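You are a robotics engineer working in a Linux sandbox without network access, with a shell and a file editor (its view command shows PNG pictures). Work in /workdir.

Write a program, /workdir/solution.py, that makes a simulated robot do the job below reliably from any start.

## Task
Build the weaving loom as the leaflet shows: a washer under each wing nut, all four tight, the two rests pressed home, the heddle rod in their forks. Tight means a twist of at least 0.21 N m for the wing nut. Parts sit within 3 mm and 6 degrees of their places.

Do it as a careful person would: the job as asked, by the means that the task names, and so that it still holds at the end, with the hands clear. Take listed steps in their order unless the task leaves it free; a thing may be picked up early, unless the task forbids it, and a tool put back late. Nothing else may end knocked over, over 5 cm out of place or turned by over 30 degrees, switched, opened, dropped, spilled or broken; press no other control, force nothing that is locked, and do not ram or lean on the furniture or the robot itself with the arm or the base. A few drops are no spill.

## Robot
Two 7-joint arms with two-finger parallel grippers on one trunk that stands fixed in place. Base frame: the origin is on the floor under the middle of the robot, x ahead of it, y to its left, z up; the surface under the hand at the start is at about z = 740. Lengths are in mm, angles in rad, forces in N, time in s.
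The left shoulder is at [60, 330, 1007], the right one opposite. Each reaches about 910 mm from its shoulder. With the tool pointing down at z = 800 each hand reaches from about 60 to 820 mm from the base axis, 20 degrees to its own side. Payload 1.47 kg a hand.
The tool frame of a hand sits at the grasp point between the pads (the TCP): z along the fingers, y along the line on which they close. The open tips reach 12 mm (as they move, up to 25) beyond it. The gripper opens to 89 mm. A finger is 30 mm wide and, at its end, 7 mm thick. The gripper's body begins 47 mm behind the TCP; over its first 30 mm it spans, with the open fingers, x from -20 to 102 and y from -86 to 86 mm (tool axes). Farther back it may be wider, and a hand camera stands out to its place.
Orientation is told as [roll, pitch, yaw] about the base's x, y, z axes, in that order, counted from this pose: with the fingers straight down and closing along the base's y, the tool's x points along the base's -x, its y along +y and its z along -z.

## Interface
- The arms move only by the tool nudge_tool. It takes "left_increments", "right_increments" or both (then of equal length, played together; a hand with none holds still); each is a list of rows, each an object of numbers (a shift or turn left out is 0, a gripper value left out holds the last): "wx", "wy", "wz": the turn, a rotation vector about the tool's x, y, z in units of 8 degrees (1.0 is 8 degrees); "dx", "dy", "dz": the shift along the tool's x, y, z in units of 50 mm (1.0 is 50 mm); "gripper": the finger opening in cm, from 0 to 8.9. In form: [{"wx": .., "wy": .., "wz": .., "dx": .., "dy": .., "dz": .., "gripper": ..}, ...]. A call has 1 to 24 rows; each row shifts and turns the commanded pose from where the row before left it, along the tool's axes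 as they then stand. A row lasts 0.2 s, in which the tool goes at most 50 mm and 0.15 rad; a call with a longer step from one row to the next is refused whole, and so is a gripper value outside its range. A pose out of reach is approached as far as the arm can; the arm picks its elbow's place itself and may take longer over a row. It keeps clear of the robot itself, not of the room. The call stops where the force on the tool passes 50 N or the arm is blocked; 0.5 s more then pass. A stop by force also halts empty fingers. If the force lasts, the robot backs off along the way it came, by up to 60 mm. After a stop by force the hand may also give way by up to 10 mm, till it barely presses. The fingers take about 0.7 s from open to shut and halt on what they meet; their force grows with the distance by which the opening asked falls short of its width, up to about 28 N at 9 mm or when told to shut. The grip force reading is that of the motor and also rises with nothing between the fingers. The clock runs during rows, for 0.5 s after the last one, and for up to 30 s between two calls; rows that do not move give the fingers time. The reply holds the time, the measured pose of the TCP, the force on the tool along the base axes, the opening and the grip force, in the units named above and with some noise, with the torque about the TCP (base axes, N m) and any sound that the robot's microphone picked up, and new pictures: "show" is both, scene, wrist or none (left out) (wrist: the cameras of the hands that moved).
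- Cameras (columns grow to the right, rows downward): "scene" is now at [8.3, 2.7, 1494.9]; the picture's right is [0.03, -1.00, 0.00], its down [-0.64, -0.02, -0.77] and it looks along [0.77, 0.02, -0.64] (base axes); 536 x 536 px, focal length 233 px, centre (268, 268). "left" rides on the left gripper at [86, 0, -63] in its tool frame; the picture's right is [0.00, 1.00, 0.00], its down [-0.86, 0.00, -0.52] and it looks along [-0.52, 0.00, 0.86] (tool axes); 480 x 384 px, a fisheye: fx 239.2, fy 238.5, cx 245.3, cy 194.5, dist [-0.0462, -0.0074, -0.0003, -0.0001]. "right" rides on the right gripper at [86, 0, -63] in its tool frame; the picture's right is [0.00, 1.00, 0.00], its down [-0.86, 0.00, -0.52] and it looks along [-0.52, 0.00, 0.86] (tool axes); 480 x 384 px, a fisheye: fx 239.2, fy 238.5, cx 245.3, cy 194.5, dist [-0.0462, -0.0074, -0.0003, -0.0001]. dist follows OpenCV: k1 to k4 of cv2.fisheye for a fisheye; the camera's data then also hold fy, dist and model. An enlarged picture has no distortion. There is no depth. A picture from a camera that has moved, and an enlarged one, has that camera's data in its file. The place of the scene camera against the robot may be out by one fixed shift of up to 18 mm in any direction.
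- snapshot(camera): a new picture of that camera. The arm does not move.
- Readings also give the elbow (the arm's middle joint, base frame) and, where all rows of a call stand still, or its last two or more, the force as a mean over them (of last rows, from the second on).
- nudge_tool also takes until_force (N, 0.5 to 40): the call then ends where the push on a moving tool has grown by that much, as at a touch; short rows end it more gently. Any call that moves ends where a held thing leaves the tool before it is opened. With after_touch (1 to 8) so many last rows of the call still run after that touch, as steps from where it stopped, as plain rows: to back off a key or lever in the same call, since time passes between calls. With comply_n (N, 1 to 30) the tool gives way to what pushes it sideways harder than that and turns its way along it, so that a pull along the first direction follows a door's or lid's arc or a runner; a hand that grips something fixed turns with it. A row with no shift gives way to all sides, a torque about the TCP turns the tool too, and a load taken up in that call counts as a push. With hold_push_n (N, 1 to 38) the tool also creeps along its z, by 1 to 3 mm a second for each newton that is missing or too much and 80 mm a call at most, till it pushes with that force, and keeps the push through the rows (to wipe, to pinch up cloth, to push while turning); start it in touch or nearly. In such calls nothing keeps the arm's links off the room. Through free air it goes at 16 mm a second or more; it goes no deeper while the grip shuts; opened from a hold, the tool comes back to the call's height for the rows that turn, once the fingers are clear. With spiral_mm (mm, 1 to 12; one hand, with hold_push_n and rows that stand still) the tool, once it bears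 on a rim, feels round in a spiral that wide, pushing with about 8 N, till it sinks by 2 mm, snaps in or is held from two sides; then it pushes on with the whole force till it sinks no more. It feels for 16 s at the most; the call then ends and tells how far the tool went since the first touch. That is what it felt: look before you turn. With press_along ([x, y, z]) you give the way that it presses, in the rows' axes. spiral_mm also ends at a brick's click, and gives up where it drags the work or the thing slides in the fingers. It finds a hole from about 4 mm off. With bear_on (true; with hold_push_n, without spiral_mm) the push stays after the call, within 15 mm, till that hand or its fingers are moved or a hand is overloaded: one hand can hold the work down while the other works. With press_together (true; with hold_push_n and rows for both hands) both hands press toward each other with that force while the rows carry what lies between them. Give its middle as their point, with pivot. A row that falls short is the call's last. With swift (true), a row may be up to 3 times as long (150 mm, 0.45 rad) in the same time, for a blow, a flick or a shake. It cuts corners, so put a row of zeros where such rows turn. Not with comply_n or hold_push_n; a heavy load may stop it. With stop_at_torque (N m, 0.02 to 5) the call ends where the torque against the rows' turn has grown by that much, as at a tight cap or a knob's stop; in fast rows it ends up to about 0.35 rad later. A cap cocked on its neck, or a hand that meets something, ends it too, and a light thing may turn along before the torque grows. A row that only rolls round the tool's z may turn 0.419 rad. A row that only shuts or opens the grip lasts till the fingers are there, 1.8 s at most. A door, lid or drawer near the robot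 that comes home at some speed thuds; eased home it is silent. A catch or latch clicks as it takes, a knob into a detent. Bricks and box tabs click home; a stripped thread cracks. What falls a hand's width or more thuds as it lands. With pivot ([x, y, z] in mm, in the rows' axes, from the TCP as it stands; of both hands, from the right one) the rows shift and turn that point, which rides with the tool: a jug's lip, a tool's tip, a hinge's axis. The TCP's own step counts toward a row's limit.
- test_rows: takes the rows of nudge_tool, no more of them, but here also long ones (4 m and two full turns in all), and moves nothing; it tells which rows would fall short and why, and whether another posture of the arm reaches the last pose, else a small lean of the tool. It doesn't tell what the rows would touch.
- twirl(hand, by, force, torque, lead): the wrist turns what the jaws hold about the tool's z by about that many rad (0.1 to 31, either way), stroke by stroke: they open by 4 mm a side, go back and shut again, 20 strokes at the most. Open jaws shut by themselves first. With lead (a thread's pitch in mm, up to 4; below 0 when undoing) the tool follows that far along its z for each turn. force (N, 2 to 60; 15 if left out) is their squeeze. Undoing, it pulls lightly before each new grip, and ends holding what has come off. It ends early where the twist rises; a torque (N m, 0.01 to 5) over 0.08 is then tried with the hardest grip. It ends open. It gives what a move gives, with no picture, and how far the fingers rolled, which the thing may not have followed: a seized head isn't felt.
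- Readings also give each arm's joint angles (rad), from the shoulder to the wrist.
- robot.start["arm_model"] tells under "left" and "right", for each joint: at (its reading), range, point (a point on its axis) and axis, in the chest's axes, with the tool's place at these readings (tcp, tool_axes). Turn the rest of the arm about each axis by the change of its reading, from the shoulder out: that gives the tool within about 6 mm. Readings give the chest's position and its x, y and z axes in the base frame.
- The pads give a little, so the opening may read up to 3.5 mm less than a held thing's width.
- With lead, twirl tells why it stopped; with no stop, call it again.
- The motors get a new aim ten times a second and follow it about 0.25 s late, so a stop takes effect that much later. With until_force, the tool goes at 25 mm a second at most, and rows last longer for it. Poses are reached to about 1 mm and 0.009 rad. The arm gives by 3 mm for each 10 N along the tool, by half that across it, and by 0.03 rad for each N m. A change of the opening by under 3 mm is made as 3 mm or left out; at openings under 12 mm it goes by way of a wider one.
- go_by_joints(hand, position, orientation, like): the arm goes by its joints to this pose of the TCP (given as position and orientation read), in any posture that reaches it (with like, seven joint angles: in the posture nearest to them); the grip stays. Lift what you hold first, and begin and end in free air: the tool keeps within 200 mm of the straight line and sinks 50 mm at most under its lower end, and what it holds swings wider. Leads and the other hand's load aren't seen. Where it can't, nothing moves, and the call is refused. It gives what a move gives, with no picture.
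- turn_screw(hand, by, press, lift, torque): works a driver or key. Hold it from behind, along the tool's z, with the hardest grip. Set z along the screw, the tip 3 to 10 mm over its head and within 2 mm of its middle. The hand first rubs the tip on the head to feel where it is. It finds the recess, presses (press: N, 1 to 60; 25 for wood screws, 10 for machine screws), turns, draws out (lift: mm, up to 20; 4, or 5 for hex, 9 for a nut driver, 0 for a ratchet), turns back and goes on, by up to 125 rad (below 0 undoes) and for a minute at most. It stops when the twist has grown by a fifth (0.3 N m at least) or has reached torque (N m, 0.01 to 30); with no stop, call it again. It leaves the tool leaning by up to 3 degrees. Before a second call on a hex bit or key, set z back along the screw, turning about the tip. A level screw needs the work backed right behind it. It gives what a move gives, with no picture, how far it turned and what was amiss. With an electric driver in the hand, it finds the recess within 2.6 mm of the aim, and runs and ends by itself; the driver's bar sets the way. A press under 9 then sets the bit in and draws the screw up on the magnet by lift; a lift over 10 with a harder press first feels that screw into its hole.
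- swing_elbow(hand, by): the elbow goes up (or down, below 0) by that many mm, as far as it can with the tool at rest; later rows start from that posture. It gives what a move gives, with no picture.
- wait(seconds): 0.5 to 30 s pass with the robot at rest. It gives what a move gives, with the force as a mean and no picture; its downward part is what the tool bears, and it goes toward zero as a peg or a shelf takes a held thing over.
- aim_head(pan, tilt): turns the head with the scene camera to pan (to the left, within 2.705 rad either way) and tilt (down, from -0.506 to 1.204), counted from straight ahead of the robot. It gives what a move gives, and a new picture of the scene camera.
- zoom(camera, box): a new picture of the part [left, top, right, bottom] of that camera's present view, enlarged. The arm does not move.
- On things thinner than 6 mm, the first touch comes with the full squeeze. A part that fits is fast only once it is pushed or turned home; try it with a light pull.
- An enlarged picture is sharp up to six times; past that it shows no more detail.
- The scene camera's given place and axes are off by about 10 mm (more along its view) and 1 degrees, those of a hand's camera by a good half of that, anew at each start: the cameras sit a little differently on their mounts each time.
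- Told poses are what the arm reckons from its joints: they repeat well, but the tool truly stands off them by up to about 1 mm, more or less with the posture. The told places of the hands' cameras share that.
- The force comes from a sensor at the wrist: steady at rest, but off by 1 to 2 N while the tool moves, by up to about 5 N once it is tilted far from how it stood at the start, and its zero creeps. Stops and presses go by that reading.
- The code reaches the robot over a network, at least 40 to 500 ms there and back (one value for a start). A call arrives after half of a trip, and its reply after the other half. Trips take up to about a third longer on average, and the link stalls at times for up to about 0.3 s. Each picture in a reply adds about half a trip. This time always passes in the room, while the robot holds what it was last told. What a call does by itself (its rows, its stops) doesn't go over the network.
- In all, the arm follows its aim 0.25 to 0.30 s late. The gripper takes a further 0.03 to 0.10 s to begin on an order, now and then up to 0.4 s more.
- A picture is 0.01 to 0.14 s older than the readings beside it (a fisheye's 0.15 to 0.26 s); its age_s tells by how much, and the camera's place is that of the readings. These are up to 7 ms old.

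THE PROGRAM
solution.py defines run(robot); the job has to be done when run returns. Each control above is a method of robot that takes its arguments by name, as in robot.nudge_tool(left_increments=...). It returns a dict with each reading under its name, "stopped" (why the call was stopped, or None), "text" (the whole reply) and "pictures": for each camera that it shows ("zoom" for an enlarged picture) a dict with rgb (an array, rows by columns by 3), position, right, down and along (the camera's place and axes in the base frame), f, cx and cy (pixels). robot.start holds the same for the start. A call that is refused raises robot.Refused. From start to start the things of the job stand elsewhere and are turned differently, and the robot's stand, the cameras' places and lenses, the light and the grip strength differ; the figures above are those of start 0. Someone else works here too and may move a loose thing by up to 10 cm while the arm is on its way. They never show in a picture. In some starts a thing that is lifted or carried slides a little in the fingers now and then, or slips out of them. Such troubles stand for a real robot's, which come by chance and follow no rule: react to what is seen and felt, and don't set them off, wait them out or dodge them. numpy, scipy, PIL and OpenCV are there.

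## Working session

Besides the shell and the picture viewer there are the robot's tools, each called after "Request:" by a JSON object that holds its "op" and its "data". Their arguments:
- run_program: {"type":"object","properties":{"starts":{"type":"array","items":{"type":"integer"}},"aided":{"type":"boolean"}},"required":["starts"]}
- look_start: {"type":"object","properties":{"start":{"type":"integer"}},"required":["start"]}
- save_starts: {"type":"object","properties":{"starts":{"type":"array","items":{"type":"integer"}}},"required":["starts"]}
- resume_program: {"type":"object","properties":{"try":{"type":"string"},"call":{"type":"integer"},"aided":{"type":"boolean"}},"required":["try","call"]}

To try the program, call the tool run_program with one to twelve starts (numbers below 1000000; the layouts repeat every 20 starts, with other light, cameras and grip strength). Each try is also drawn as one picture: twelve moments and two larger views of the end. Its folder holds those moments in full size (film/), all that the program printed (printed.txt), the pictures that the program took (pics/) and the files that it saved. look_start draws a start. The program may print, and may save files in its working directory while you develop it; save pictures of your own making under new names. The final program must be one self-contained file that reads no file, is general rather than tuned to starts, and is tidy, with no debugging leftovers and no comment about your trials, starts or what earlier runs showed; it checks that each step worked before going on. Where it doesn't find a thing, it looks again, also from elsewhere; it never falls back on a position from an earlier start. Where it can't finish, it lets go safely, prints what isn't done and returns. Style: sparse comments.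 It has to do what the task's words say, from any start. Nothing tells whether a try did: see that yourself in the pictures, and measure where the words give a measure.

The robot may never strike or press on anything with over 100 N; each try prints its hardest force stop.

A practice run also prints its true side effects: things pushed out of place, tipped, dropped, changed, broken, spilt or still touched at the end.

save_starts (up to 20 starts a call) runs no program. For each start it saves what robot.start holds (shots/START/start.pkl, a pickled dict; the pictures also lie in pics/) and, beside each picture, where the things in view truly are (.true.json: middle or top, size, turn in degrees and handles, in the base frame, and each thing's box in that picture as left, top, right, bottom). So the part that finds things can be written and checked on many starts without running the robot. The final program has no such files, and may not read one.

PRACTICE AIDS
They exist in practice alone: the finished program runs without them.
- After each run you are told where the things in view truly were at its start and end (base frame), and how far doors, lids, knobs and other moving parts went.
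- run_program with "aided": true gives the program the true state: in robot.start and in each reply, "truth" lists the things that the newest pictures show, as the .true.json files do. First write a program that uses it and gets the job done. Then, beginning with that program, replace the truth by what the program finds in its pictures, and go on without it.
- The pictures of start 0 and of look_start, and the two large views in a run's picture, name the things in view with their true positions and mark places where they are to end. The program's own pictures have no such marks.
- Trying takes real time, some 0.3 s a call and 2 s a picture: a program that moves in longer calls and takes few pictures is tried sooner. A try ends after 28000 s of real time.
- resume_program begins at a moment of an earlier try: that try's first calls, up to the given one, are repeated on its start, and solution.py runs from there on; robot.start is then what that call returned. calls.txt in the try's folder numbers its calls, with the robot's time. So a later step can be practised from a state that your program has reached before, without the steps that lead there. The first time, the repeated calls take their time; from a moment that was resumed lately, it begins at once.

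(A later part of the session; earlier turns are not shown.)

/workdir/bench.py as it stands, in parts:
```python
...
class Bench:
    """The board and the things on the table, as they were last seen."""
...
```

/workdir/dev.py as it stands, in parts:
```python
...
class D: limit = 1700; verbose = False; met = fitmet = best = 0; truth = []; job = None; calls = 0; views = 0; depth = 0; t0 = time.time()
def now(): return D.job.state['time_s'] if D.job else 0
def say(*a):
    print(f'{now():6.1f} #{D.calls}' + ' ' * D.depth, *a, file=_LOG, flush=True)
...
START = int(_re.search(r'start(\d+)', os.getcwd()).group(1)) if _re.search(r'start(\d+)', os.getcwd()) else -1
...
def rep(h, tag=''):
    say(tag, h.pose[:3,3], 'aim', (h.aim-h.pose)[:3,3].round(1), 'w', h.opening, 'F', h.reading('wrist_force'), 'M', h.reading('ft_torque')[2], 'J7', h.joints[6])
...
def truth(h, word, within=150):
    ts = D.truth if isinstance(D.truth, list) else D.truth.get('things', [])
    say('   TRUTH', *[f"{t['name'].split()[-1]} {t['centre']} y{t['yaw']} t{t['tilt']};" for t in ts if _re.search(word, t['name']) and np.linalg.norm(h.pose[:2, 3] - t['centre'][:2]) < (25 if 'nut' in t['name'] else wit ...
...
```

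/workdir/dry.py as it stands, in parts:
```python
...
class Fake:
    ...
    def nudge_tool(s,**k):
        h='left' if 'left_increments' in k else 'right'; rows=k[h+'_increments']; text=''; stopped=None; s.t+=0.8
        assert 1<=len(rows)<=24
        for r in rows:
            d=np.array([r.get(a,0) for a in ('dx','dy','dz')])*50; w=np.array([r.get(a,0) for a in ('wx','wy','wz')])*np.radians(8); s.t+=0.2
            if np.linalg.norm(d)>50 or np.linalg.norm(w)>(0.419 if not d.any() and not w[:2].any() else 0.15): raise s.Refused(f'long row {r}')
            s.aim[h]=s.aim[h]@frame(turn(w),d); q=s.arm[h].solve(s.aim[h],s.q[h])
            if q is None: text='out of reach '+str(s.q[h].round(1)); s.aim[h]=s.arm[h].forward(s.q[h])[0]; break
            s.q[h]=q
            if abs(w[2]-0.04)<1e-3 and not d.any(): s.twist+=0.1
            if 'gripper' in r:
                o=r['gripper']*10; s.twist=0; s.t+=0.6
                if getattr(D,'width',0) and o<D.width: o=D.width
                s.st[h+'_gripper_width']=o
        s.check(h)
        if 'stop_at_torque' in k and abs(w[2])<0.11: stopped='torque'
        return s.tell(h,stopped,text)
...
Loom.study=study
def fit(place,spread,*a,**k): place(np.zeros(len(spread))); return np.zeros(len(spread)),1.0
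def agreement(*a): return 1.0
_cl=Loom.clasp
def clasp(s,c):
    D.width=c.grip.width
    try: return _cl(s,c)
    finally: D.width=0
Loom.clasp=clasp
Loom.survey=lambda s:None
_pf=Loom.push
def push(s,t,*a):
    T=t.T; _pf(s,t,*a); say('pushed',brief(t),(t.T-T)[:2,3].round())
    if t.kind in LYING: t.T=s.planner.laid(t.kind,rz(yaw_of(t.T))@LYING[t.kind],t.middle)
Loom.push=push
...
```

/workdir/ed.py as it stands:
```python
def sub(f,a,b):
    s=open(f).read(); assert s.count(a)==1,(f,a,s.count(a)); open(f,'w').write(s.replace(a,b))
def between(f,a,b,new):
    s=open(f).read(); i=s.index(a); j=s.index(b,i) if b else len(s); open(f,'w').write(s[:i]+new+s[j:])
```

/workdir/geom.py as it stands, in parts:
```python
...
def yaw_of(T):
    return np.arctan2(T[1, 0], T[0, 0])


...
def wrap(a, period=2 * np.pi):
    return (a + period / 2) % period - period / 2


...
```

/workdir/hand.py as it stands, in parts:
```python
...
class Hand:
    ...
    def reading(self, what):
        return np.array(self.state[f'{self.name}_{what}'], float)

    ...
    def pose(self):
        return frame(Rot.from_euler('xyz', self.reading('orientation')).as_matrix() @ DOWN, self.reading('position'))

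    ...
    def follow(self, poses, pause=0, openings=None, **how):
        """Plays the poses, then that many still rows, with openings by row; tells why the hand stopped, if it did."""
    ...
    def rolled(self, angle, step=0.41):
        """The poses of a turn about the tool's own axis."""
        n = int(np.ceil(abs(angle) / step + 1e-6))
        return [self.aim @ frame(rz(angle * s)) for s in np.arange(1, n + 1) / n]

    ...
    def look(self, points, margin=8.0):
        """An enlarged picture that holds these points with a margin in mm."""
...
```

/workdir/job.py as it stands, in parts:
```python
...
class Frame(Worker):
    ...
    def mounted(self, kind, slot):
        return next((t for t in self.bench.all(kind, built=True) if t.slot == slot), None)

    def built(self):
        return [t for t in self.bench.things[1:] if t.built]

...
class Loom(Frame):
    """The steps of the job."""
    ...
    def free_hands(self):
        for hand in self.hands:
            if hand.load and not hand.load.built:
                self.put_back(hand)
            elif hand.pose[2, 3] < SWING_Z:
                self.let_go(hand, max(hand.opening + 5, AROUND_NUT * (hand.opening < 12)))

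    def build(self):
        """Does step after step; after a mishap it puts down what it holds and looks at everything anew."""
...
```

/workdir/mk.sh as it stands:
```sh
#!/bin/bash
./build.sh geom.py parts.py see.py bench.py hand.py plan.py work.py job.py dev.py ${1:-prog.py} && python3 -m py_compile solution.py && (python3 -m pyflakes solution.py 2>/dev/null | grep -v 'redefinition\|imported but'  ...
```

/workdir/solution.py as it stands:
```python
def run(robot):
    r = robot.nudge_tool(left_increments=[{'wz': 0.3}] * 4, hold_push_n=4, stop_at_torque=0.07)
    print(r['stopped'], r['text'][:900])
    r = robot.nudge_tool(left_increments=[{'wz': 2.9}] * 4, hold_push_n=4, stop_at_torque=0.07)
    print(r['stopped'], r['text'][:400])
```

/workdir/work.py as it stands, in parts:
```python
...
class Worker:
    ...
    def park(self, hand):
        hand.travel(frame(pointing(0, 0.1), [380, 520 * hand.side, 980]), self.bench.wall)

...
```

```bash
cd /workdir; cat > prog.py <<'E'

def main(robot):
    j = D.job = Loom(robot)
    j.build()
    j.free_hands()
    for h in j.busy: j.park(h)
    sys.stdout.write('left: ' + ', '.join(w for w, *_ in j.undone())[:200])
E
cat > prog_x.py <<'E'

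def main(robot):
    j = D.job = Loom(robot)
    k = max(START, 0) % 12 if START >= 0 else D.n
    corner = (0, 2, 1, 3)[k % 4] + 1
    full = j.undone
    def undone():
        for item in full():
            w = item[0]
            if ('washer' in w or 'wing nut' in w) and (int(w[-1]) != corner or now() > 700): continue
            yield item
    j.undone = undone
    plain = j.tighten
    def tighten(hand):
        say('TIGHTEN mode', k); truth(hand, 'nut|rail', 300)
        if k >= 8:
            r = plain(hand); rep(hand, 'after'); hand.follow([hand.aim] * 3); rep(hand, 'still')
        else:
            push, target = ((20, 0.35), (20, 0.5), (20, 0.7), (20, 1.0), (4, 0.35), (10, 0.4), (30, 0.6), (20, 0.4))[k]
            hand.follow([hand.aim] * 4, hold_push_n=push); zero = hand.reading('ft_torque')[2]; y0 = yaw_of(hand.pose); out = []; r = False
            for i in range(30):
                if hand.winding < -2.85: break
                hand.follow(hand.rolled(0.045), pause=2, hold_push_n=push)
                m = hand.reading('ft_torque')[2] - zero; out.append(f'{wrap(yaw_of(hand.pose) - y0):.3f}:{m:.2f}')
                if abs(m) > target: r = True; break
            say('CURVE', push, *out); hand.aim = hand.pose
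        hand.look(hand.pose[:3, 3], 60); truth(hand, 'nut|rail', 300)
        return r or now() > 650
    j.tighten = tighten
    for name in ('put_rest', 'press_rest'):
        def loud(*a, f=getattr(j, name)):
            D.verbose = True
            try: return f(*a)
            finally: D.verbose = False
        setattr(j, name, loud)
    D.limit = 1000
    j.build()
    j.free_hands()
    for h in j.busy: j.park(h)
    sys.stdout.write('left: ' + ', '.join(w for w, *_ in j.undone())[:200])
E
python3 - <<'E'
from ed import *
sub('dry.py',"def agreement(*a): return 1.0\n","""def agreement(*a): return 1.0
Bench.held_pose=lambda s,views,thing,p:(thing.T,1.0)
def gauge(s,views,kind,slot):
    t=s.mounted(kind,slot); return t and t.T
Loom.gauge=gauge
_ga=Loom.grip_anew
def grip_anew(s,*a):
    D.width=2.5
    try: return _ga(s,*a)
    finally: D.width=0
Loom.grip_anew=grip_anew
""")
sub('dry.py',"if 'stop_at_torque' in k and abs(w[2])<0.11: stopped='torque'","if 'stop_at_torque' in k and abs(w[2])<0.15: stopped='torque'")
sub('dry.py',"if abs(w[2]-0.04)<1e-3 and not d.any(): s.twist+=0.1","if abs(w[2]-0.045)<1e-3 and not d.any(): s.twist+=0.1")
E
./mk.sh; python3 dry.py "[10,1]"; grep -c . tmp/dry/10.log; grep 'STEP\|PRINT' tmp/dry/10.log
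```

```text
left: check the frame, lay beam 1, lay beam 2, put on washer 1, put on washer 3, put on washer 2, put on washer 4, screw on wing nut 1, screw on wing nut 2, screw on wing nut 3, screw on wing nut 4, set in 
10: t 136 cpu 1 jumps 11 clasp:2 PRINT:6left: check the frame, lay beam 1, lay beam 2, put on washer 1, put on washer 3, put on washer 2, put on washer 4, screw on wing nut 1, screw on wing nut 2, screw on wing nut 3, screw on wing nut 4, set in 
1: t 152 cpu 1 jumps 15 clasp:2 PRINT:641
   0.0 #0 STEP begin
   0.0 #0 STEP lay_rail
  30.4 #0 STEP lay_rail
  53.6 #0 STEP check
  68.2 #0 PRINT the frame is not where it was
  68.2 #0 STEP check
  81.0 #0 PRINT the frame is not where it was
  81.0 #0 STEP check
  93.8 #0 PRINT the frame is not where it was
  93.8 #0 STEP check
 106.6 #0 PRINT the frame is not where it was
 106.6 #0 STEP check
 119.4 #0 PRINT the frame is not where it was
 119.4 #0 STEP check
 132.2 #0 PRINT the frame is not where it was
```

```bash
cd /workdir; sed -i 's/return np.zeros(len(spread)),1.0/return np.zeros(len(spread))+1e-9,1.0/' dry.py; python3 dry.py "[10,1]"; grep 'STEP\|PRINT' tmp/dry/10.log
```

```text
left: 
10: t 1120 cpu 33 jumps 86 clasp:21 pushed:1left: 
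1: t 1072 cpu 20 jumps 84 clasp:19 pushed:1   0.0 #0 STEP begin
   0.0 #0 STEP lay_rail
  30.4 #0 STEP lay_rail
  53.6 #0 STEP check
  68.2 #0 STEP lay_beam 0
  96.3 #0 STEP lay_beam 1
 127.5 #0 STEP put_washer 0
 155.7 #0 STEP put_washer 2
 186.0 #0 STEP put_washer 1
 216.5 #0 STEP put_washer 3
 252.9 #0 STEP check
 272.5 #0 STEP start_nut 0
 331.4 #0 STEP start_nut 0
 436.4 #0 STEP start_nut 1
 470.5 #0 STEP start_nut 1
 573.3 #0 STEP start_nut 2
 614.4 #0 STEP start_nut 2
 719.8 #0 STEP start_nut 3
 777.4 #0 STEP start_nut 3
 878.5 #0 STEP put_rest 0
 959.5 #0 STEP press_rest 0
 983.0 #0 STEP put_rest 1
1046.4 #0 STEP press_rest 1
1074.7 #0 STEP put_rod
1102.0 #0 STEP check
```

```bash
cd /workdir; python3 dry.py "range(20)" 2>&1 | cut -c1-200; ./mk.sh prog_x.py; python3 dry.py "[3,10]"; grep 'STEP\|PRINT\|CURVE' tmp/dry/3.log
```

```text
left: 
0: t 1136 cpu 38 jumps 95 clasp:21 pushed:1left: 
1: t 1072 cpu 18 jumps 84 clasp:19 pushed:1left: 
2: t 1119 cpu 33 jumps 84 clasp:21 pushed:1 put_aside:1left: 
3: t 1128 cpu 38 jumps 89 clasp:21 pushed:1left: 
4: t 1094 cpu 26 jumps 84 clasp:21left: 
5: t 1090 cpu 27 jumps 84 clasp:20 pushed:1left: 
6: t 1052 cpu 19 jumps 80 clasp:20 ARM NEAR:2left: 
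7: t 1144 cpu 20 jumps 90 clasp:21 pushed:1 put_aside:2left: 
8: t 1042 cpu 27 jumps 76 clasp:20left: 
9: t 1127 cpu 46 jumps 90 clasp:22left: 
10: t 1120 cpu 32 jumps 86 clasp:21 pushed:1left: 
11: t 1109 cpu 48 jumps 88 clasp:21 pushed:1 put_aside:1left: 
12: t 1048 cpu 15 jumps 87 clasp:19 ARM NEAR:2left: 
13: t 1074 cpu 25 jumps 84 clasp:20left: 
14: t 1049 cpu 21 jumps 82 clasp:20left: 
15: t 1079 cpu 16 jumps 81 clasp:20left: 
16: t 1051 cpu 17 jumps 79 clasp:20 ARM NEAR:3left: 
17: t 1031 cpu 11 jumps 83 clasp:19left: 
18: t 1075 cpu 22 jumps 83 clasp:20left: 
19: t 1074 cpu 30 jumps 83 clasp:21 ARM NEAR:3
left: 
3: t 547 cpu 13 jumps 48 clasp:11left: 
10: t 563 cpu 17 jumps 50 clasp:12   0.0 #0 STEP begin
   0.0 #0 STEP lay_rail
  36.2 #0 STEP lay_rail
  64.4 #0 STEP check
  79.5 #0 STEP lay_beam 0
 107.5 #0 STEP lay_beam 1
 135.4 #0 STEP put_washer 3
 163.5 #0 STEP start_nut 3
 224.5 #0 STEP start_nut 3
 332.0 #0 CURVE 20 -0.045:0.10 -0.090:0.20 -0.135:0.30 -0.180:0.40 -0.225:0.50 -0.270:0.60 -0.315:0.70 -0.360:0.80 -0.405:0.90 -0.450:1.00 -0.495:1.10
 335.6 #0 STEP put_rest 0
 387.3 #0 STEP press_rest 0
 409.8 #0 STEP put_rest 1
 474.6 #0 STEP check
 496.3 #0 STEP press_rest 1
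 515.6 #0 STEP put_rod
```

```bash
cd /workdir; python3 - <<'E'
from ed import *
sub('prog_x.py',"            yield item\n","            if w == 'check the frame' and len(j.built()) == 8: continue\n            yield item\n")
E
./mk.sh prog_x.py; python3 dry.py "[3]"
```

```text
left: 
3: t 534 cpu 20 jumps 47 clasp:11
```

Request:
{"op": "run_program", "data": {"starts": [164,167,168,157,158,159,160,161,186,151,153,154], "aided": true}}

```text
start 164: the program ran to its end; ended at 53 s after 48 calls; force stops 0; side effects: none; picture: runs/023_start164/film.png
truly, at the start (base frame, mm): loom rail middle [691.0, 200.0, 773.0], turned 65.0 degrees; warp beam middle [548.0, 437.0, 761.0], turned 7.0 degrees; warp beam middle [647.0, 590.0, 761.0], turned 11.0 degrees; steel washer middle [519.0, -75.0, 758.0], turned -90.0 degrees; steel washer middle [579.0, -75.0, 758.0], turned -90.0 degrees; steel washer middle [639.0, -75.0, 758.0], turned -90.0 degrees; heddle rod middle [629.0, -17.0, 760.0], turned -90.0 degrees; heddle rest middle [573.0, -138.0, 757.0], turned 159.0 degrees; heddle rest middle [636.0, -283.0, 753.0], turned -170.0 degrees; wing nut middle [520.0, -189.0, 755.0], turned -175.0 degrees; wing nut middle [508.0, -262.0, 754.0], turned 131.0 degrees; wing nut middle [691.0, -251.0, 754.0], turned 41.0 degrees; wing nut middle [564.0, -259.0, 755.0], turned 95.0 degrees; loom rail middle [544.0, 170.0, 773.0], turned -90.0 degrees; work board middle [639.0, 170.0, 751.0], turned -90.0 degrees
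truly, at the end (base frame, mm): loom rail middle [691.0, 200.0, 773.0], turned 65.0 degrees; warp beam middle [548.0, 437.0, 761.0], turned 7.0 degrees; warp beam middle [647.0, 590.0, 761.0], turned 11.0 degrees; steel washer middle [519.0, -75.0, 758.0], turned -90.0 degrees; steel washer middle [579.0, -75.0, 758.0], turned -90.0 degrees; steel washer middle [639.0, -75.0, 758.0], turned -90.0 degrees; steel washer middle [699.0, -75.0, 758.0], turned -90.0 degrees; heddle rod middle [629.0, -17.0, 760.0], turned -90.0 degrees; heddle rest middle [573.0, -138.0, 757.0], turned 159.0 degrees; heddle rest middle [636.0, -283.0, 753.0], turned -170.0 degrees; wing nut middle [520.0, -189.0, 755.0], turned -175.0 degrees; wing nut middle [508.0, -262.0, 754.0], turned 131.0 degrees; wing nut middle [691.0, -251.0, 754.0], turned 41.0 degrees; wing nut middle [564.0, -259.0, 755.0], turned 95.0 degrees; loom rail middle [544.0, 170.0, 773.0], turned -90.0 degrees; work board middle [639.0, 170.0, 751.0], turned -90.0 degrees
))
        ^^^^^^^^^^^^^^^^^^^^^^^^^^^^^^^^^^^^^^^^^^^^^^^^^^^^^^^^^^^^^^^^^^^^^^^^^^^^^^^^^^^^^^^^^^^^^^^^^^^^^^^^^^^^^^^^^^^^^^^^^^^^^^^^^^^^^^^^^^^^^^^^^^^^^^^^^^^^^^^^^^^^^^^^^^^^^^^^^^^^^^^^^^^^^^^^^^^^^^^^^^^^^^^^^^^^^^^^^^^^^^^^^^
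AttributeError: Can't get local object 'main.<locals>.undone'

start 167: the program ran to its end; ended at 54 s after 48 calls; force stops 0; side effects: none; picture: runs/023_start167/film.png
truly, at the start (base frame, mm): loom rail middle [622.0, 230.0, 773.0], turned 91.0 degrees; warp beam middle [655.0, 586.0, 761.0], turned -7.0 degrees; warp beam middle [675.0, 461.0, 761.0], turned -37.0 degrees; steel washer middle [519.0, -75.0, 758.0], turned -90.0 degrees; steel washer middle [579.0, -75.0, 758.0], turned -90.0 degrees; steel washer middle [639.0, -75.0, 758.0], turned -90.0 degrees; heddle rod middle [629.0, -17.0, 760.0], turned -90.0 degrees; heddle rest middle [608.0, -267.0, 757.0], turned 167.0 degrees; heddle rest middle [607.0, -235.0, 774.0], turned 167.0 degrees; wing nut middle [664.0, -278.0, 747.0], turned -99.0 degrees; wing nut middle [746.0, -116.0, 755.0], turned -30.0 degrees; wing nut middle [731.0, -185.0, 754.0], turned -126.0 degrees; wing nut middle [706.0, -233.0, 754.0], turned -86.0 degrees; loom rail middle [468.0, 177.0, 773.0], turned -136.0 degrees; work board middle [639.0, 170.0, 751.0], turned -90.0 degrees
truly, at the end (base frame, mm): loom rail middle [622.0, 230.0, 773.0], turned 91.0 degrees; warp beam middle [655.0, 586.0, 761.0], turned -7.0 degrees; warp beam middle [675.0, 461.0, 761.0], turned -37.0 degrees; steel washer middle [519.0, -75.0, 758.0], turned -90.0 degrees; steel washer middle [579.0, -75.0, 758.0], turned -90.0 degrees; steel washer middle [639.0, -75.0, 758.0], turned -90.0 degrees; steel washer middle [699.0, -75.0, 758.0], turned -90.0 degrees; heddle rod middle [629.0, -17.0, 760.0], turned -90.0 degrees; heddle rest middle [608.0, -267.0, 757.0], turned 167.0 degrees; heddle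 rest middle [607.0, -235.0, 774.0], turned 167.0 degrees; wing nut middle [664.0, -278.0, 747.0], turned -99.0 degrees; wing nut middle [746.0, -116.0, 755.0], turned -30.0 degrees; wing nut middle [731.0, -185.0, 754.0], turned -126.0 degrees; wing nut middle [706.0, -233.0, 754.0], turned -86.0 degrees; loom rail middle [468.0, 177.0, 773.0], turned -136.0 degrees; work board middle [639.0, 170.0, 751.0], turned -90.0 degrees
))
        ^^^^^^^^^^^^^^^^^^^^^^^^^^^^^^^^^^^^^^^^^^^^^^^^^^^^^^^^^^^^^^^^^^^^^^^^^^^^^^^^^^^^^^^^^^^^^^^^^^^^^^^^^^^^^^^^^^^^^^^^^^^^^^^^^^^^^^^^^^^^^^^^^^^^^^^^^^^^^^^^^^^^^^^^^^^^^^^^^^^^^^^^^^^^^^^^^^^^^^^^^^^^^^^^^^^^^^^^^^^^^^^^^^
AttributeError: Can't get local object 'main.<locals>.undone'

start 168: the program ran to its end; ended at 65 s after 48 calls; force stops 0; side effects: none; picture: runs/023_start168/film.png
truly, at the start (base frame, mm): loom rail middle [647.0, 184.0, 773.0], turned 171.0 degrees; warp beam middle [609.0, 285.0, 761.0], turned 0.0 degrees; warp beam middle [580.0, 398.0, 761.0], turned 176.0 degrees; steel washer middle [519.0, -225.0, 758.0], turned -90.0 degrees; steel washer middle [579.0, -225.0, 758.0], turned -90.0 degrees; steel washer middle [639.0, -225.0, 758.0], turned -90.0 degrees; steel washer middle [699.0, -225.0, 758.0], turned -90.0 degrees; heddle rod middle [629.0, -167.0, 760.0], turned -90.0 degrees; heddle rest middle [657.0, -353.0, 776.0], turned 86.0 degrees; heddle rest middle [698.0, -386.0, 757.0], turned -47.0 degrees; wing nut middle [605.0, -385.0, 754.0], turned -9.0 degrees; wing nut middle [696.0, -328.0, 755.0], turned 107.0 degrees; wing nut middle [741.0, -341.0, 754.0], turned 156.0 degrees; wing nut middle [507.0, -430.0, 747.0], turned -141.0 degrees;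 loom rail middle [468.0, 23.0, 773.0], turned 160.0 degrees; work board middle [639.0, 20.0, 751.0], turned -90.0 degrees
truly, at the end (base frame, mm): loom rail middle [647.0, 184.0, 773.0], turned 171.0 degrees; warp beam middle [609.0, 285.0, 761.0], turned 0.0 degrees; warp beam middle [580.0, 398.0, 761.0], turned 176.0 degrees; steel washer middle [519.0, -225.0, 758.0], turned -90.0 degrees; steel washer middle [579.0, -225.0, 758.0], turned -90.0 degrees; steel washer middle [639.0, -225.0, 758.0], turned -90.0 degrees; steel washer middle [699.0, -225.0, 758.0], turned -90.0 degrees; heddle rod middle [629.0, -167.0, 760.0], turned -90.0 degrees; heddle rest middle [657.0, -353.0, 776.0], turned 86.0 degrees; heddle rest middle [698.0, -386.0, 757.0], turned -47.0 degrees; wing nut middle [605.0, -385.0, 754.0], turned -9.0 degrees; wing nut middle [696.0, -328.0, 755.0], turned 107.0 degrees; wing nut middle [741.0, -341.0, 754.0], turned 156.0 degrees; wing nut middle [507.0, -430.0, 747.0], turned -141.0 degrees; loom rail middle [468.0, 23.0, 773.0], turned 160.0 degrees; work board middle [639.0, 20.0, 751.0], turned -90.0 degrees
))
        ^^^^^^^^^^^^^^^^^^^^^^^^^^^^^^^^^^^^^^^^^^^^^^^^^^^^^^^^^^^^^^^^^^^^^^^^^^^^^^^^^^^^^^^^^^^^^^^^^^^^^^^^^^^^^^^^^^^^^^^^^^^^^^^^^^^^^^^^^^^^^^^^^^^^^^^^^^^^^^^^^^^^^^^^^^^^^^^^^^^^^^^^^^^^^^^^^^^^^^^^^^^^^^^^^^^^^^^^^^^^^^^^^^
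AttributeError: Can't get local object 'main.<locals>.undone'

start 157: the program ran to its end; ended at 62 s after 48 calls; force stops 0; side effects: none; picture: runs/023_start157/film.png
truly, at the start (base frame, mm): loom rail middle [668.0, 154.0, 773.0], turned -70.0 degrees; warp beam middle [609.0, 335.0, 761.0], turned 0.0 degrees; warp beam middle [558.0, 465.0, 761.0], turned -17.0 degrees; steel washer middle [519.0, -175.0, 758.0], turned -90.0 degrees; steel washer middle [579.0, -175.0, 758.0], turned -90.0 degrees; steel washer middle [639.0, -175.0, 758.0], turned -90.0 degrees; heddle rod middle [629.0, -117.0, 760.0], turned -90.0 degrees; heddle rest middle [551.0, -358.0, 757.0], turned -37.0 degrees; heddle rest middle [644.0, -385.0, 753.0], turned 153.0 degrees; wing nut middle [689.0, -233.0, 755.0], turned -22.0 degrees; wing nut middle [551.0, -249.0, 754.0], turned 152.0 degrees; wing nut middle [742.0, -247.0, 754.0], turned 7.0 degrees; wing nut middle [732.0, -293.0, 754.0], turned -141.0 degrees; loom rail middle [452.0, 92.0, 772.0], turned 159.0 degrees; work board middle [639.0, 70.0, 751.0], turned -90.0 degrees
truly, at the end (base frame, mm): loom rail middle [668.0, 154.0, 773.0], turned -70.0 degrees; warp beam middle [609.0, 335.0, 761.0], turned 0.0 degrees; warp beam middle [558.0, 465.0, 761.0], turned -17.0 degrees; steel washer middle [519.0, -175.0, 758.0], turned -90.0 degrees; steel washer middle [579.0, -175.0, 758.0], turned -90.0 degrees; steel washer middle [639.0, -175.0, 758.0], turned -90.0 degrees; steel washer middle [699.0, -175.0, 758.0], turned -90.0 degrees; heddle rod middle [629.0, -117.0, 760.0], turned -90.0 degrees; heddle rest middle [551.0, -358.0, 757.0], turned -37.0 degrees; heddle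 rest middle [644.0, -385.0, 753.0], turned 153.0 degrees; wing nut middle [689.0, -233.0, 755.0], turned -22.0 degrees; wing nut middle [551.0, -249.0, 754.0], turned 152.0 degrees; wing nut middle [742.0, -247.0, 754.0], turned 7.0 degrees; wing nut middle [732.0, -293.0, 754.0], turned -141.0 degrees; loom rail middle [452.0, 92.0, 772.0], turned 159.0 degrees; work board middle [639.0, 70.0, 751.0], turned -90.0 degrees
))
        ^^^^^^^^^^^^^^^^^^^^^^^^^^^^^^^^^^^^^^^^^^^^^^^^^^^^^^^^^^^^^^^^^^^^^^^^^^^^^^^^^^^^^^^^^^^^^^^^^^^^^^^^^^^^^^^^^^^^^^^^^^^^^^^^^^^^^^^^^^^^^^^^^^^^^^^^^^^^^^^^^^^^^^^^^^^^^^^^^^^^^^^^^^^^^^^^^^^^^^^^^^^^^^^^^^^^^^^^^^^^^^^^^^
AttributeError: Can't get local object 'main.<locals>.undone'

start 158: the program ran to its end; ended at 64 s after 48 calls; force stops 0; side effects: none; picture: runs/023_start158/film.png
truly, at the start (base frame, mm): loom rail middle [689.0, 315.0, 773.0], turned 0.0 degrees; warp beam middle [689.0, 543.0, 761.0], turned -18.0 degrees; warp beam middle [673.0, 426.0, 761.0], turned -5.0 degrees; steel washer middle [569.0, -125.0, 758.0], turned -90.0 degrees; steel washer middle [629.0, -125.0, 758.0], turned -90.0 degrees; heddle rod middle [679.0, -67.0, 760.0], turned -90.0 degrees; heddle rest middle [620.0, -230.0, 757.0], turned -24.0 degrees; heddle rest middle [779.0, -228.0, 757.0], turned -25.0 degrees; wing nut middle [537.0, -228.0, 755.0], turned -24.0 degrees; wing nut middle [633.0, -308.0, 755.0], turned 30.0 degrees; wing nut middle [583.0, -179.0, 754.0], turned 180.0 degrees; loom rail middle [555.0, 66.0, 773.0], turned -3.0 degrees; work board middle [689.0, 120.0, 751.0], turned -90.0 degrees
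truly, at the end (base frame, mm): loom rail middle [689.0, 315.0, 773.0], turned 0.0 degrees; warp beam middle [689.0, 543.0, 761.0], turned -18.0 degrees; warp beam middle [673.0, 426.0, 761.0], turned -5.0 degrees; steel washer middle [569.0, -125.0, 758.0], turned -90.0 degrees; steel washer middle [629.0, -125.0, 758.0], turned -90.0 degrees; steel washer middle [689.0, -125.0, 758.0], turned -90.0 degrees; steel washer middle [749.0, -125.0, 758.0], turned -90.0 degrees; heddle rod middle [679.0, -67.0, 760.0], turned -90.0 degrees; heddle rest middle [620.0, -230.0, 757.0], turned -24.0 degrees; heddle rest middle [779.0, -228.0, 757.0], turned -25.0 degrees; wing nut middle [537.0, -228.0, 755.0], turned -24.0 degrees; wing nut middle [745.0, -171.0, 754.0], turned 151.0 degrees; wing nut middle [633.0, -308.0, 755.0], turned 30.0 degrees; wing nut middle [583.0, -179.0, 754.0], turned 180.0 degrees; loom rail middle [555.0, 66.0, 773.0], turned -3.0 degrees; work board middle [689.0, 120.0, 751.0], turned -90.0 degrees
))
        ^^^^^^^^^^^^^^^^^^^^^^^^^^^^^^^^^^^^^^^^^^^^^^^^^^^^^^^^^^^^^^^^^^^^^^^^^^^^^^^^^^^^^^^^^^^^^^^^^^^^^^^^^^^^^^^^^^^^^^^^^^^^^^^^^^^^^^^^^^^^^^^^^^^^^^^^^^^^^^^^^^^^^^^^^^^^^^^^^^^^^^^^^^^^^^^^^^^^^^^^^^^^^^^^^^^^^^^^^^^^^^^^^^
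AttributeError: Can't get local object 'main.<locals>.undone'

start 159: the program ran to its end; ended at 48 s after 48 calls; force stops 0; side effects: none; picture: runs/023_start159/film.png
truly, at the start (base frame, mm): loom rail middle [689.0, 265.0, 773.0], turned 0.0 degrees; warp beam middle [659.0, 335.0, 761.0], turned 0.0 degrees; warp beam middle [657.0, 470.0, 761.0], turned 39.0 degrees; heddle rod middle [679.0, -117.0, 760.0], turned -90.0 degrees; heddle rest middle [789.0, -319.0, 757.0], turned 123.0 degrees; heddle rest middle [733.0, -366.0, 757.0], turned 138.0 degrees; wing nut middle [569.0, -242.0, 758.0], turned -70.0 degrees; wing nut middle [613.0, -218.0, 755.0], turned 176.0 degrees; wing nut middle [685.0, -354.0, 754.0], turned -48.0 degrees; loom rail middle [559.0, 104.0, 773.0], turned -172.0 degrees; pompom kit box middle [344.0, -709.0, 758.0], turned 3.0 degrees; yarn skein middle [349.0, -799.0, 759.0], turned 4.0 degrees; yarn skein middle [349.0, -884.0, 759.0], turned 1.0 degrees; label feeder middle [585.0, -764.0, 777.0], turned -90.0 degrees; pin tin middle [479.0, -889.0, 757.0], turned -90.0 degrees
truly, at the end (base frame, mm): loom rail middle [689.0, 265.0, 773.0], turned 0.0 degrees; warp beam middle [659.0, 335.0, 761.0], turned 0.0 degrees; warp beam middle [657.0, 470.0, 761.0], turned 39.0 degrees; steel washer middle [569.0, -175.0, 758.0], turned -90.0 degrees; steel washer middle [629.0, -175.0, 758.0], turned -90.0 degrees; steel washer middle [689.0, -175.0, 758.0], turned -90.0 degrees; steel washer middle [749.0, -175.0, 758.0], turned -90.0 degrees; heddle rod middle [679.0, -117.0, 760.0], turned -90.0 degrees; heddle rest middle [789.0, -319.0, 757.0], turned 123.0 degrees; heddle rest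 middle [733.0, -366.0, 757.0], turned 138.0 degrees; wing nut middle [569.0, -242.0, 758.0], turned -70.0 degrees; wing nut middle [613.0, -218.0, 755.0], turned 176.0 degrees; wing nut middle [742.0, -245.0, 754.0], turned -63.0 degrees; wing nut middle [685.0, -354.0, 754.0], turned -48.0 degrees; loom rail middle [559.0, 104.0, 773.0], turned -172.0 degrees; work board middle [689.0, 70.0, 751.0], turned -90.0 degrees
))
        ^^^^^^^^^^^^^^^^^^^^^^^^^^^^^^^^^^^^^^^^^^^^^^^^^^^^^^^^^^^^^^^^^^^^^^^^^^^^^^^^^^^^^^^^^^^^^^^^^^^^^^^^^^^^^^^^^^^^^^^^^^^^^^^^^^^^^^^^^^^^^^^^^^^^^^^^^^^^^^^^^^^^^^^^^^^^^^^^^^^^^^^^^^^^^^^^^^^^^^^^^^^^^^^^^^^^^^^^^^^^^^^^^^
AttributeError: Can't get local object 'main.<locals>.undone'

start 160: the program ran to its end; ended at 53 s after 48 calls; force stops 0; side effects: none; picture: runs/023_start160/film.png
truly, at the start (base frame, mm): loom rail middle [660.0, 229.0, 773.0], turned 11.0 degrees; warp beam middle [659.0, 385.0, 761.0], turned 0.0 degrees; warp beam middle [706.0, 442.0, 761.0], turned -178.0 degrees; steel washer middle [569.0, -125.0, 758.0], turned -90.0 degrees; steel washer middle [629.0, -125.0, 758.0], turned -90.0 degrees; heddle rod middle [679.0, -67.0, 760.0], turned -90.0 degrees; heddle rest middle [765.0, -304.0, 757.0], turned 51.0 degrees; heddle rest middle [793.0, -139.0, 757.0], turned -25.0 degrees; wing nut middle [741.0, -238.0, 755.0], turned -52.0 degrees; wing nut middle [627.0, -328.0, 748.0], turned -5.0 degrees; wing nut middle [691.0, -229.0, 754.0], turned 126.0 degrees; wing nut middle [738.0, -177.0, 754.0], turned -174.0 degrees; loom rail middle [594.0, 55.0, 773.0], turned 33.0 degrees; pompom kit box middle [344.0, -659.0, 758.0], turned 3.0 degrees; yarn skein middle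 [349.0, -749.0, 759.0], turned 4.0 degrees; yarn skein middle [349.0, -834.0, 759.0], turned 1.0 degrees
truly, at the end (base frame, mm): loom rail middle [660.0, 229.0, 773.0], turned 11.0 degrees; warp beam middle [659.0, 385.0, 761.0], turned 0.0 degrees; warp beam middle [706.0, 442.0, 761.0], turned -178.0 degrees; steel washer middle [569.0, -125.0, 758.0], turned -90.0 degrees; steel washer middle [629.0, -125.0, 758.0], turned -90.0 degrees; steel washer middle [689.0, -125.0, 758.0], turned -90.0 degrees; steel washer middle [749.0, -125.0, 758.0], turned -90.0 degrees; heddle rod middle [679.0, -67.0, 760.0], turned -90.0 degrees; heddle rest middle [765.0, -304.0, 757.0], turned 51.0 degrees; heddle rest middle [793.0, -139.0, 757.0], turned -25.0 degrees; wing nut middle [741.0, -238.0, 755.0], turned -52.0 degrees; wing nut middle [627.0, -328.0, 748.0], turned -5.0 degrees; wing nut middle [691.0, -229.0, 754.0], turned 126.0 degrees; wing nut middle [738.0, -177.0, 754.0], turned -174.0 degrees; loom rail middle [594.0, 55.0, 773.0], turned 33.0 degrees; work board middle [689.0, 120.0, 751.0], turned -90.0 degrees
))
        ^^^^^^^^^^^^^^^^^^^^^^^^^^^^^^^^^^^^^^^^^^^^^^^^^^^^^^^^^^^^^^^^^^^^^^^^^^^^^^^^^^^^^^^^^^^^^^^^^^^^^^^^^^^^^^^^^^^^^^^^^^^^^^^^^^^^^^^^^^^^^^^^^^^^^^^^^^^^^^^^^^^^^^^^^^^^^^^^^^^^^^^^^^^^^^^^^^^^^^^^^^^^^^^^^^^^^^^^^^^^^^^^^^
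AttributeError: Can't get local object 'main.<locals>.undone'

start 161: the program ran to its end; ended at 57 s after 48 calls; force stops 0; side effects: none; picture: runs/023_start161/film.png
truly, at the start (base frame, mm): loom rail middle [700.0, 263.0, 773.0], turned 101.0 degrees; warp beam middle [609.0, 435.0, 761.0], turned 0.0 degrees; warp beam middle [701.0, 524.0, 761.0], turned -18.0 degrees; steel washer middle [519.0, -75.0, 758.0], turned -90.0 degrees; steel washer middle [579.0, -75.0, 758.0], turned -90.0 degrees; heddle rod middle [629.0, -17.0, 760.0], turned -90.0 degrees; heddle rest middle [725.0, -162.0, 757.0], turned 20.0 degrees; heddle rest middle [716.0, -280.0, 755.0], turned -111.0 degrees; wing nut middle [493.0, -158.0, 755.0], turned -165.0 degrees; wing nut middle [564.0, -120.0, 754.0], turned -49.0 degrees; wing nut middle [539.0, -165.0, 754.0], turned 164.0 degrees; wing nut middle [592.0, -198.0, 754.0], turned 139.0 degrees; loom rail middle [505.0, 141.0, 773.0], turned 58.0 degrees; work board middle [639.0, 170.0, 751.0], turned -90.0 degrees
truly, at the end (base frame, mm): loom rail middle [700.0, 263.0, 773.0], turned 101.0 degrees; warp beam middle [609.0, 435.0, 761.0], turned 0.0 degrees; warp beam middle [701.0, 524.0, 761.0], turned -18.0 degrees; steel washer middle [519.0, -75.0, 758.0], turned -90.0 degrees; steel washer middle [579.0, -75.0, 758.0], turned -90.0 degrees; steel washer middle [639.0, -75.0, 758.0], turned -90.0 degrees; steel washer middle [699.0, -75.0, 758.0], turned -90.0 degrees; heddle rod middle [629.0, -17.0, 760.0], turned -90.0 degrees; heddle rest middle [725.0, -162.0, 757.0], turned 20.0 degrees; heddle rest middle [716.0, -280.0, 755.0], turned -111.0 degrees; wing nut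 middle [493.0, -158.0, 755.0], turned -165.0 degrees; wing nut middle [564.0, -120.0, 754.0], turned -49.0 degrees; wing nut middle [539.0, -165.0, 754.0], turned 164.0 degrees; wing nut middle [592.0, -198.0, 754.0], turned 139.0 degrees; loom rail middle [505.0, 141.0, 773.0], turned 58.0 degrees; work board middle [639.0, 170.0, 751.0], turned -90.0 degrees
))
        ^^^^^^^^^^^^^^^^^^^^^^^^^^^^^^^^^^^^^^^^^^^^^^^^^^^^^^^^^^^^^^^^^^^^^^^^^^^^^^^^^^^^^^^^^^^^^^^^^^^^^^^^^^^^^^^^^^^^^^^^^^^^^^^^^^^^^^^^^^^^^^^^^^^^^^^^^^^^^^^^^^^^^^^^^^^^^^^^^^^^^^^^^^^^^^^^^^^^^^^^^^^^^^^^^^^^^^^^^^^^^^^^^^
AttributeError: Can't get local object 'main.<locals>.undone'

start 186: the program ran to its end; ended at 55 s after 48 calls; force stops 0; side effects: none; picture: runs/023_start186/film.png
truly, at the start (base frame, mm): loom rail middle [639.0, 265.0, 773.0], turned 0.0 degrees; warp beam middle [651.0, 317.0, 761.0], turned 180.0 degrees; warp beam middle [583.0, 472.0, 761.0], turned -167.0 degrees; steel washer middle [519.0, -175.0, 758.0], turned -90.0 degrees; steel washer middle [579.0, -175.0, 758.0], turned -90.0 degrees; steel washer middle [639.0, -175.0, 758.0], turned -90.0 degrees; steel washer middle [699.0, -175.0, 758.0], turned -90.0 degrees; heddle rod middle [629.0, -117.0, 760.0], turned -90.0 degrees; heddle rest middle [576.0, -240.0, 757.0], turned 133.0 degrees; heddle rest middle [588.0, -317.0, 757.0], turned 12.0 degrees; wing nut middle [671.0, -357.0, 755.0], turned 60.0 degrees; wing nut middle [742.0, -217.0, 754.0], turned -79.0 degrees; wing nut middle [714.0, -266.0, 754.0], turned 171.0 degrees; wing nut middle [487.0, -262.0, 754.0], turned 166.0 degrees; loom rail middle [542.0, 125.0, 773.0], turned 28.0 degrees; work board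 middle [639.0, 70.0, 751.0], turned -90.0 degrees
truly, at the end (base frame, mm): loom rail middle [639.0, 265.0, 773.0], turned 0.0 degrees; warp beam middle [651.0, 317.0, 761.0], turned 180.0 degrees; warp beam middle [583.0, 472.0, 761.0], turned -167.0 degrees; steel washer middle [519.0, -175.0, 758.0], turned -90.0 degrees; steel washer middle [579.0, -175.0, 758.0], turned -90.0 degrees; steel washer middle [639.0, -175.0, 758.0], turned -90.0 degrees; steel washer middle [699.0, -175.0, 758.0], turned -90.0 degrees; heddle rod middle [629.0, -117.0, 760.0], turned -90.0 degrees; heddle rest middle [576.0, -240.0, 757.0], turned 133.0 degrees; heddle rest middle [588.0, -317.0, 757.0], turned 12.0 degrees; wing nut middle [671.0, -357.0, 755.0], turned 60.0 degrees; wing nut middle [742.0, -217.0, 754.0], turned -79.0 degrees; wing nut middle [714.0, -266.0, 754.0], turned 171.0 degrees; wing nut middle [487.0, -262.0, 754.0], turned 166.0 degrees; loom rail middle [542.0, 125.0, 773.0], turned 28.0 degrees; work board middle [639.0, 70.0, 751.0], turned -90.0 degrees
))
        ^^^^^^^^^^^^^^^^^^^^^^^^^^^^^^^^^^^^^^^^^^^^^^^^^^^^^^^^^^^^^^^^^^^^^^^^^^^^^^^^^^^^^^^^^^^^^^^^^^^^^^^^^^^^^^^^^^^^^^^^^^^^^^^^^^^^^^^^^^^^^^^^^^^^^^^^^^^^^^^^^^^^^^^^^^^^^^^^^^^^^^^^^^^^^^^^^^^^^^^^^^^^^^^^^^^^^^^^^^^^^^^^^^
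AttributeError: Can't get local object 'main.<locals>.undone'

start 151: the program ran to its end; ended at 47 s after 48 calls; force stops 0; side effects: none; picture: runs/023_start151/film.png
truly, at the start (base frame, mm): loom rail middle [692.0, 120.0, 773.0], turned -87.0 degrees; warp beam middle [659.0, 335.0, 761.0], turned 0.0 degrees; warp beam middle [612.0, 478.0, 761.0], turned -50.0 degrees; steel washer middle [569.0, -175.0, 758.0], turned -90.0 degrees; heddle rod middle [679.0, -117.0, 760.0], turned -90.0 degrees; heddle rest middle [559.0, -302.0, 776.0], turned 71.0 degrees; heddle rest middle [622.0, -253.0, 757.0], turned -109.0 degrees; wing nut middle [632.0, -367.0, 752.0], turned 101.0 degrees; wing nut middle [752.0, -316.0, 754.0], turned 131.0 degrees; wing nut middle [641.0, -301.0, 754.0], turned 4.0 degrees; loom rail middle [523.0, 66.0, 773.0], turned -115.0 degrees; work board middle [689.0, 70.0, 751.0], turned -90.0 degrees
truly, at the end (base frame, mm): loom rail middle [692.0, 120.0, 773.0], turned -87.0 degrees; warp beam middle [659.0, 335.0, 761.0], turned 0.0 degrees; warp beam middle [612.0, 478.0, 761.0], turned -50.0 degrees; steel washer middle [569.0, -175.0, 758.0], turned -90.0 degrees; steel washer middle [629.0, -175.0, 758.0], turned -90.0 degrees; steel washer middle [689.0, -175.0, 758.0], turned -90.0 degrees; steel washer middle [749.0, -175.0, 758.0], turned -90.0 degrees; heddle rod middle [679.0, -117.0, 760.0], turned -90.0 degrees; heddle rest middle [559.0, -302.0, 776.0], turned 71.0 degrees; heddle rest middle [622.0, -253.0, 757.0], turned -109.0 degrees; wing nut middle [774.0, -268.0, 755.0], turned 172.0 degrees; wing nut middle [632.0, -367.0, 752.0], turned 101.0 degrees; wing nut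 middle [752.0, -316.0, 754.0], turned 131.0 degrees; wing nut middle [641.0, -301.0, 754.0], turned 4.0 degrees; loom rail middle [523.0, 66.0, 773.0], turned -115.0 degrees; work board middle [689.0, 70.0, 751.0], turned -90.0 degrees
))
        ^^^^^^^^^^^^^^^^^^^^^^^^^^^^^^^^^^^^^^^^^^^^^^^^^^^^^^^^^^^^^^^^^^^^^^^^^^^^^^^^^^^^^^^^^^^^^^^^^^^^^^^^^^^^^^^^^^^^^^^^^^^^^^^^^^^^^^^^^^^^^^^^^^^^^^^^^^^^^^^^^^^^^^^^^^^^^^^^^^^^^^^^^^^^^^^^^^^^^^^^^^^^^^^^^^^^^^^^^^^^^^^^^^
AttributeError: Can't get local object 'main.<locals>.undone'

start 153: the program ran to its end; ended at 50 s after 48 calls; force stops 0; side effects: none; picture: runs/023_start153/film.png
truly, at the start (base frame, mm): loom rail middle [691.0, 191.0, 773.0], turned -128.0 degrees; warp beam middle [587.0, 414.0, 761.0], turned -19.0 degrees; warp beam middle [628.0, 533.0, 761.0], turned 13.0 degrees; steel washer middle [519.0, -75.0, 758.0], turned -90.0 degrees; steel washer middle [579.0, -75.0, 758.0], turned -90.0 degrees; heddle rod middle [629.0, -17.0, 760.0], turned -90.0 degrees; heddle rest middle [589.0, -231.0, 757.0], turned 167.0 degrees; heddle rest middle [630.0, -253.0, 757.0], turned 66.0 degrees; wing nut middle [493.0, -192.0, 754.0], turned -93.0 degrees; wing nut middle [715.0, -229.0, 754.0], turned -119.0 degrees; wing nut middle [741.0, -168.0, 754.0], turned -36.0 degrees; wing nut middle [499.0, -237.0, 754.0], turned -41.0 degrees; loom rail middle [501.0, 200.0, 773.0], turned 102.0 degrees; work board middle [639.0, 170.0, 751.0], turned -90.0 degrees
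truly, at the end (base frame, mm): loom rail middle [691.0, 191.0, 773.0], turned -128.0 degrees; warp beam middle [587.0, 414.0, 761.0], turned -19.0 degrees; warp beam middle [628.0, 533.0, 761.0], turned 13.0 degrees; steel washer middle [519.0, -75.0, 758.0], turned -90.0 degrees; steel washer middle [579.0, -75.0, 758.0], turned -90.0 degrees; steel washer middle [639.0, -75.0, 758.0], turned -90.0 degrees; steel washer middle [699.0, -75.0, 758.0], turned -90.0 degrees; heddle rod middle [629.0, -17.0, 760.0], turned -90.0 degrees; heddle rest middle [589.0, -231.0, 757.0], turned 167.0 degrees; heddle rest middle [630.0, -253.0, 757.0], turned 66.0 degrees; wing nut middle [493.0, -192.0, 754.0], turned -93.0 degrees; wing nut middle [715.0, -229.0, 754.0], turned -119.0 degrees; wing nut middle [741.0, -168.0, 754.0], turned -36.0 degrees; wing nut middle [499.0, -237.0, 754.0], turned -41.0 degrees; loom rail middle [501.0, 200.0, 773.0], turned 102.0 degrees; work board middle [639.0, 170.0, 751.0], turned -90.0 degrees
))
        ^^^^^^^^^^^^^^^^^^^^^^^^^^^^^^^^^^^^^^^^^^^^^^^^^^^^^^^^^^^^^^^^^^^^^^^^^^^^^^^^^^^^^^^^^^^^^^^^^^^^^^^^^^^^^^^^^^^^^^^^^^^^^^^^^^^^^^^^^^^^^^^^^^^^^^^^^^^^^^^^^^^^^^^^^^^^^^^^^^^^^^^^^^^^^^^^^^^^^^^^^^^^^^^^^^^^^^^^^^^^^^^^^^
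AttributeError: Can't get local object 'main.<locals>.undone'

start 154: the program ran to its end; ended at 52 s after 48 calls; force stops 0; side effects: none; picture: runs/023_start154/film.png
truly, at the start (base frame, mm): loom rail middle [677.0, 62.0, 773.0], turned -80.0 degrees; warp beam middle [609.0, 235.0, 761.0], turned 0.0 degrees; warp beam middle [657.0, 372.0, 761.0], turned -32.0 degrees; steel washer middle [519.0, -275.0, 758.0], turned -90.0 degrees; steel washer middle [579.0, -275.0, 758.0], turned -90.0 degrees; steel washer middle [639.0, -275.0, 758.0], turned -90.0 degrees; steel washer middle [699.0, -275.0, 758.0], turned -90.0 degrees; heddle rod middle [629.0, -217.0, 760.0], turned -90.0 degrees; heddle rest middle [529.0, -458.0, 757.0], turned 5.0 degrees; heddle rest middle [590.0, -413.0, 757.0], turned 156.0 degrees; wing nut middle [744.0, -389.0, 755.0], turned -37.0 degrees; wing nut middle [574.0, -325.0, 754.0], turned -162.0 degrees; wing nut middle [678.0, -325.0, 754.0], turned -124.0 degrees; wing nut middle [692.0, -434.0, 754.0], turned 49.0 degrees; loom rail middle [481.0, 32.0, 773.0], turned -26.0 degrees; work board middle [639.0, -30.0, 751.0], turned -90.0 degrees
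truly, at the end (base frame, mm): loom rail middle [677.0, 62.0, 773.0], turned -80.0 degrees; warp beam middle [609.0, 235.0, 761.0], turned 0.0 degrees; warp beam middle [657.0, 372.0, 761.0], turned -32.0 degrees; steel washer middle [519.0, -275.0, 758.0], turned -90.0 degrees; steel washer middle [579.0, -275.0, 758.0], turned -90.0 degrees; steel washer middle [639.0, -275.0, 758.0], turned -90.0 degrees; steel washer middle [699.0, -275.0, 758.0], turned -90.0 degrees; heddle rod middle [629.0, -217.0, 760.0], turned -90.0 degrees; heddle rest middle [529.0, -458.0, 757.0], turned 5.0 degrees; heddle rest middle [590.0, -413.0, 757.0], turned 156.0 degrees; wing nut middle [744.0, -389.0, 755.0], turned -37.0 degrees; wing nut middle [574.0, -325.0, 754.0], turned -162.0 degrees; wing nut middle [678.0, -325.0, 754.0], turned -124.0 degrees; wing nut middle [692.0, -434.0, 754.0], turned 49.0 degrees; loom rail middle [481.0, 32.0, 773.0], turned -26.0 degrees; work board middle [639.0, -30.0, 751.0], turned -90.0 degrees
))
        ^^^^^^^^^^^^^^^^^^^^^^^^^^^^^^^^^^^^^^^^^^^^^^^^^^^^^^^^^^^^^^^^^^^^^^^^^^^^^^^^^^^^^^^^^^^^^^^^^^^^^^^^^^^^^^^^^^^^^^^^^^^^^^^^^^^^^^^^^^^^^^^^^^^^^^^^^^^^^^^^^^^^^^^^^^^^^^^^^^^^^^^^^^^^^^^^^^^^^^^^^^^^^^^^^^^^^^^^^^^^^^^^^^
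AttributeError: Can't get local object 'main.<locals>.undone'
```

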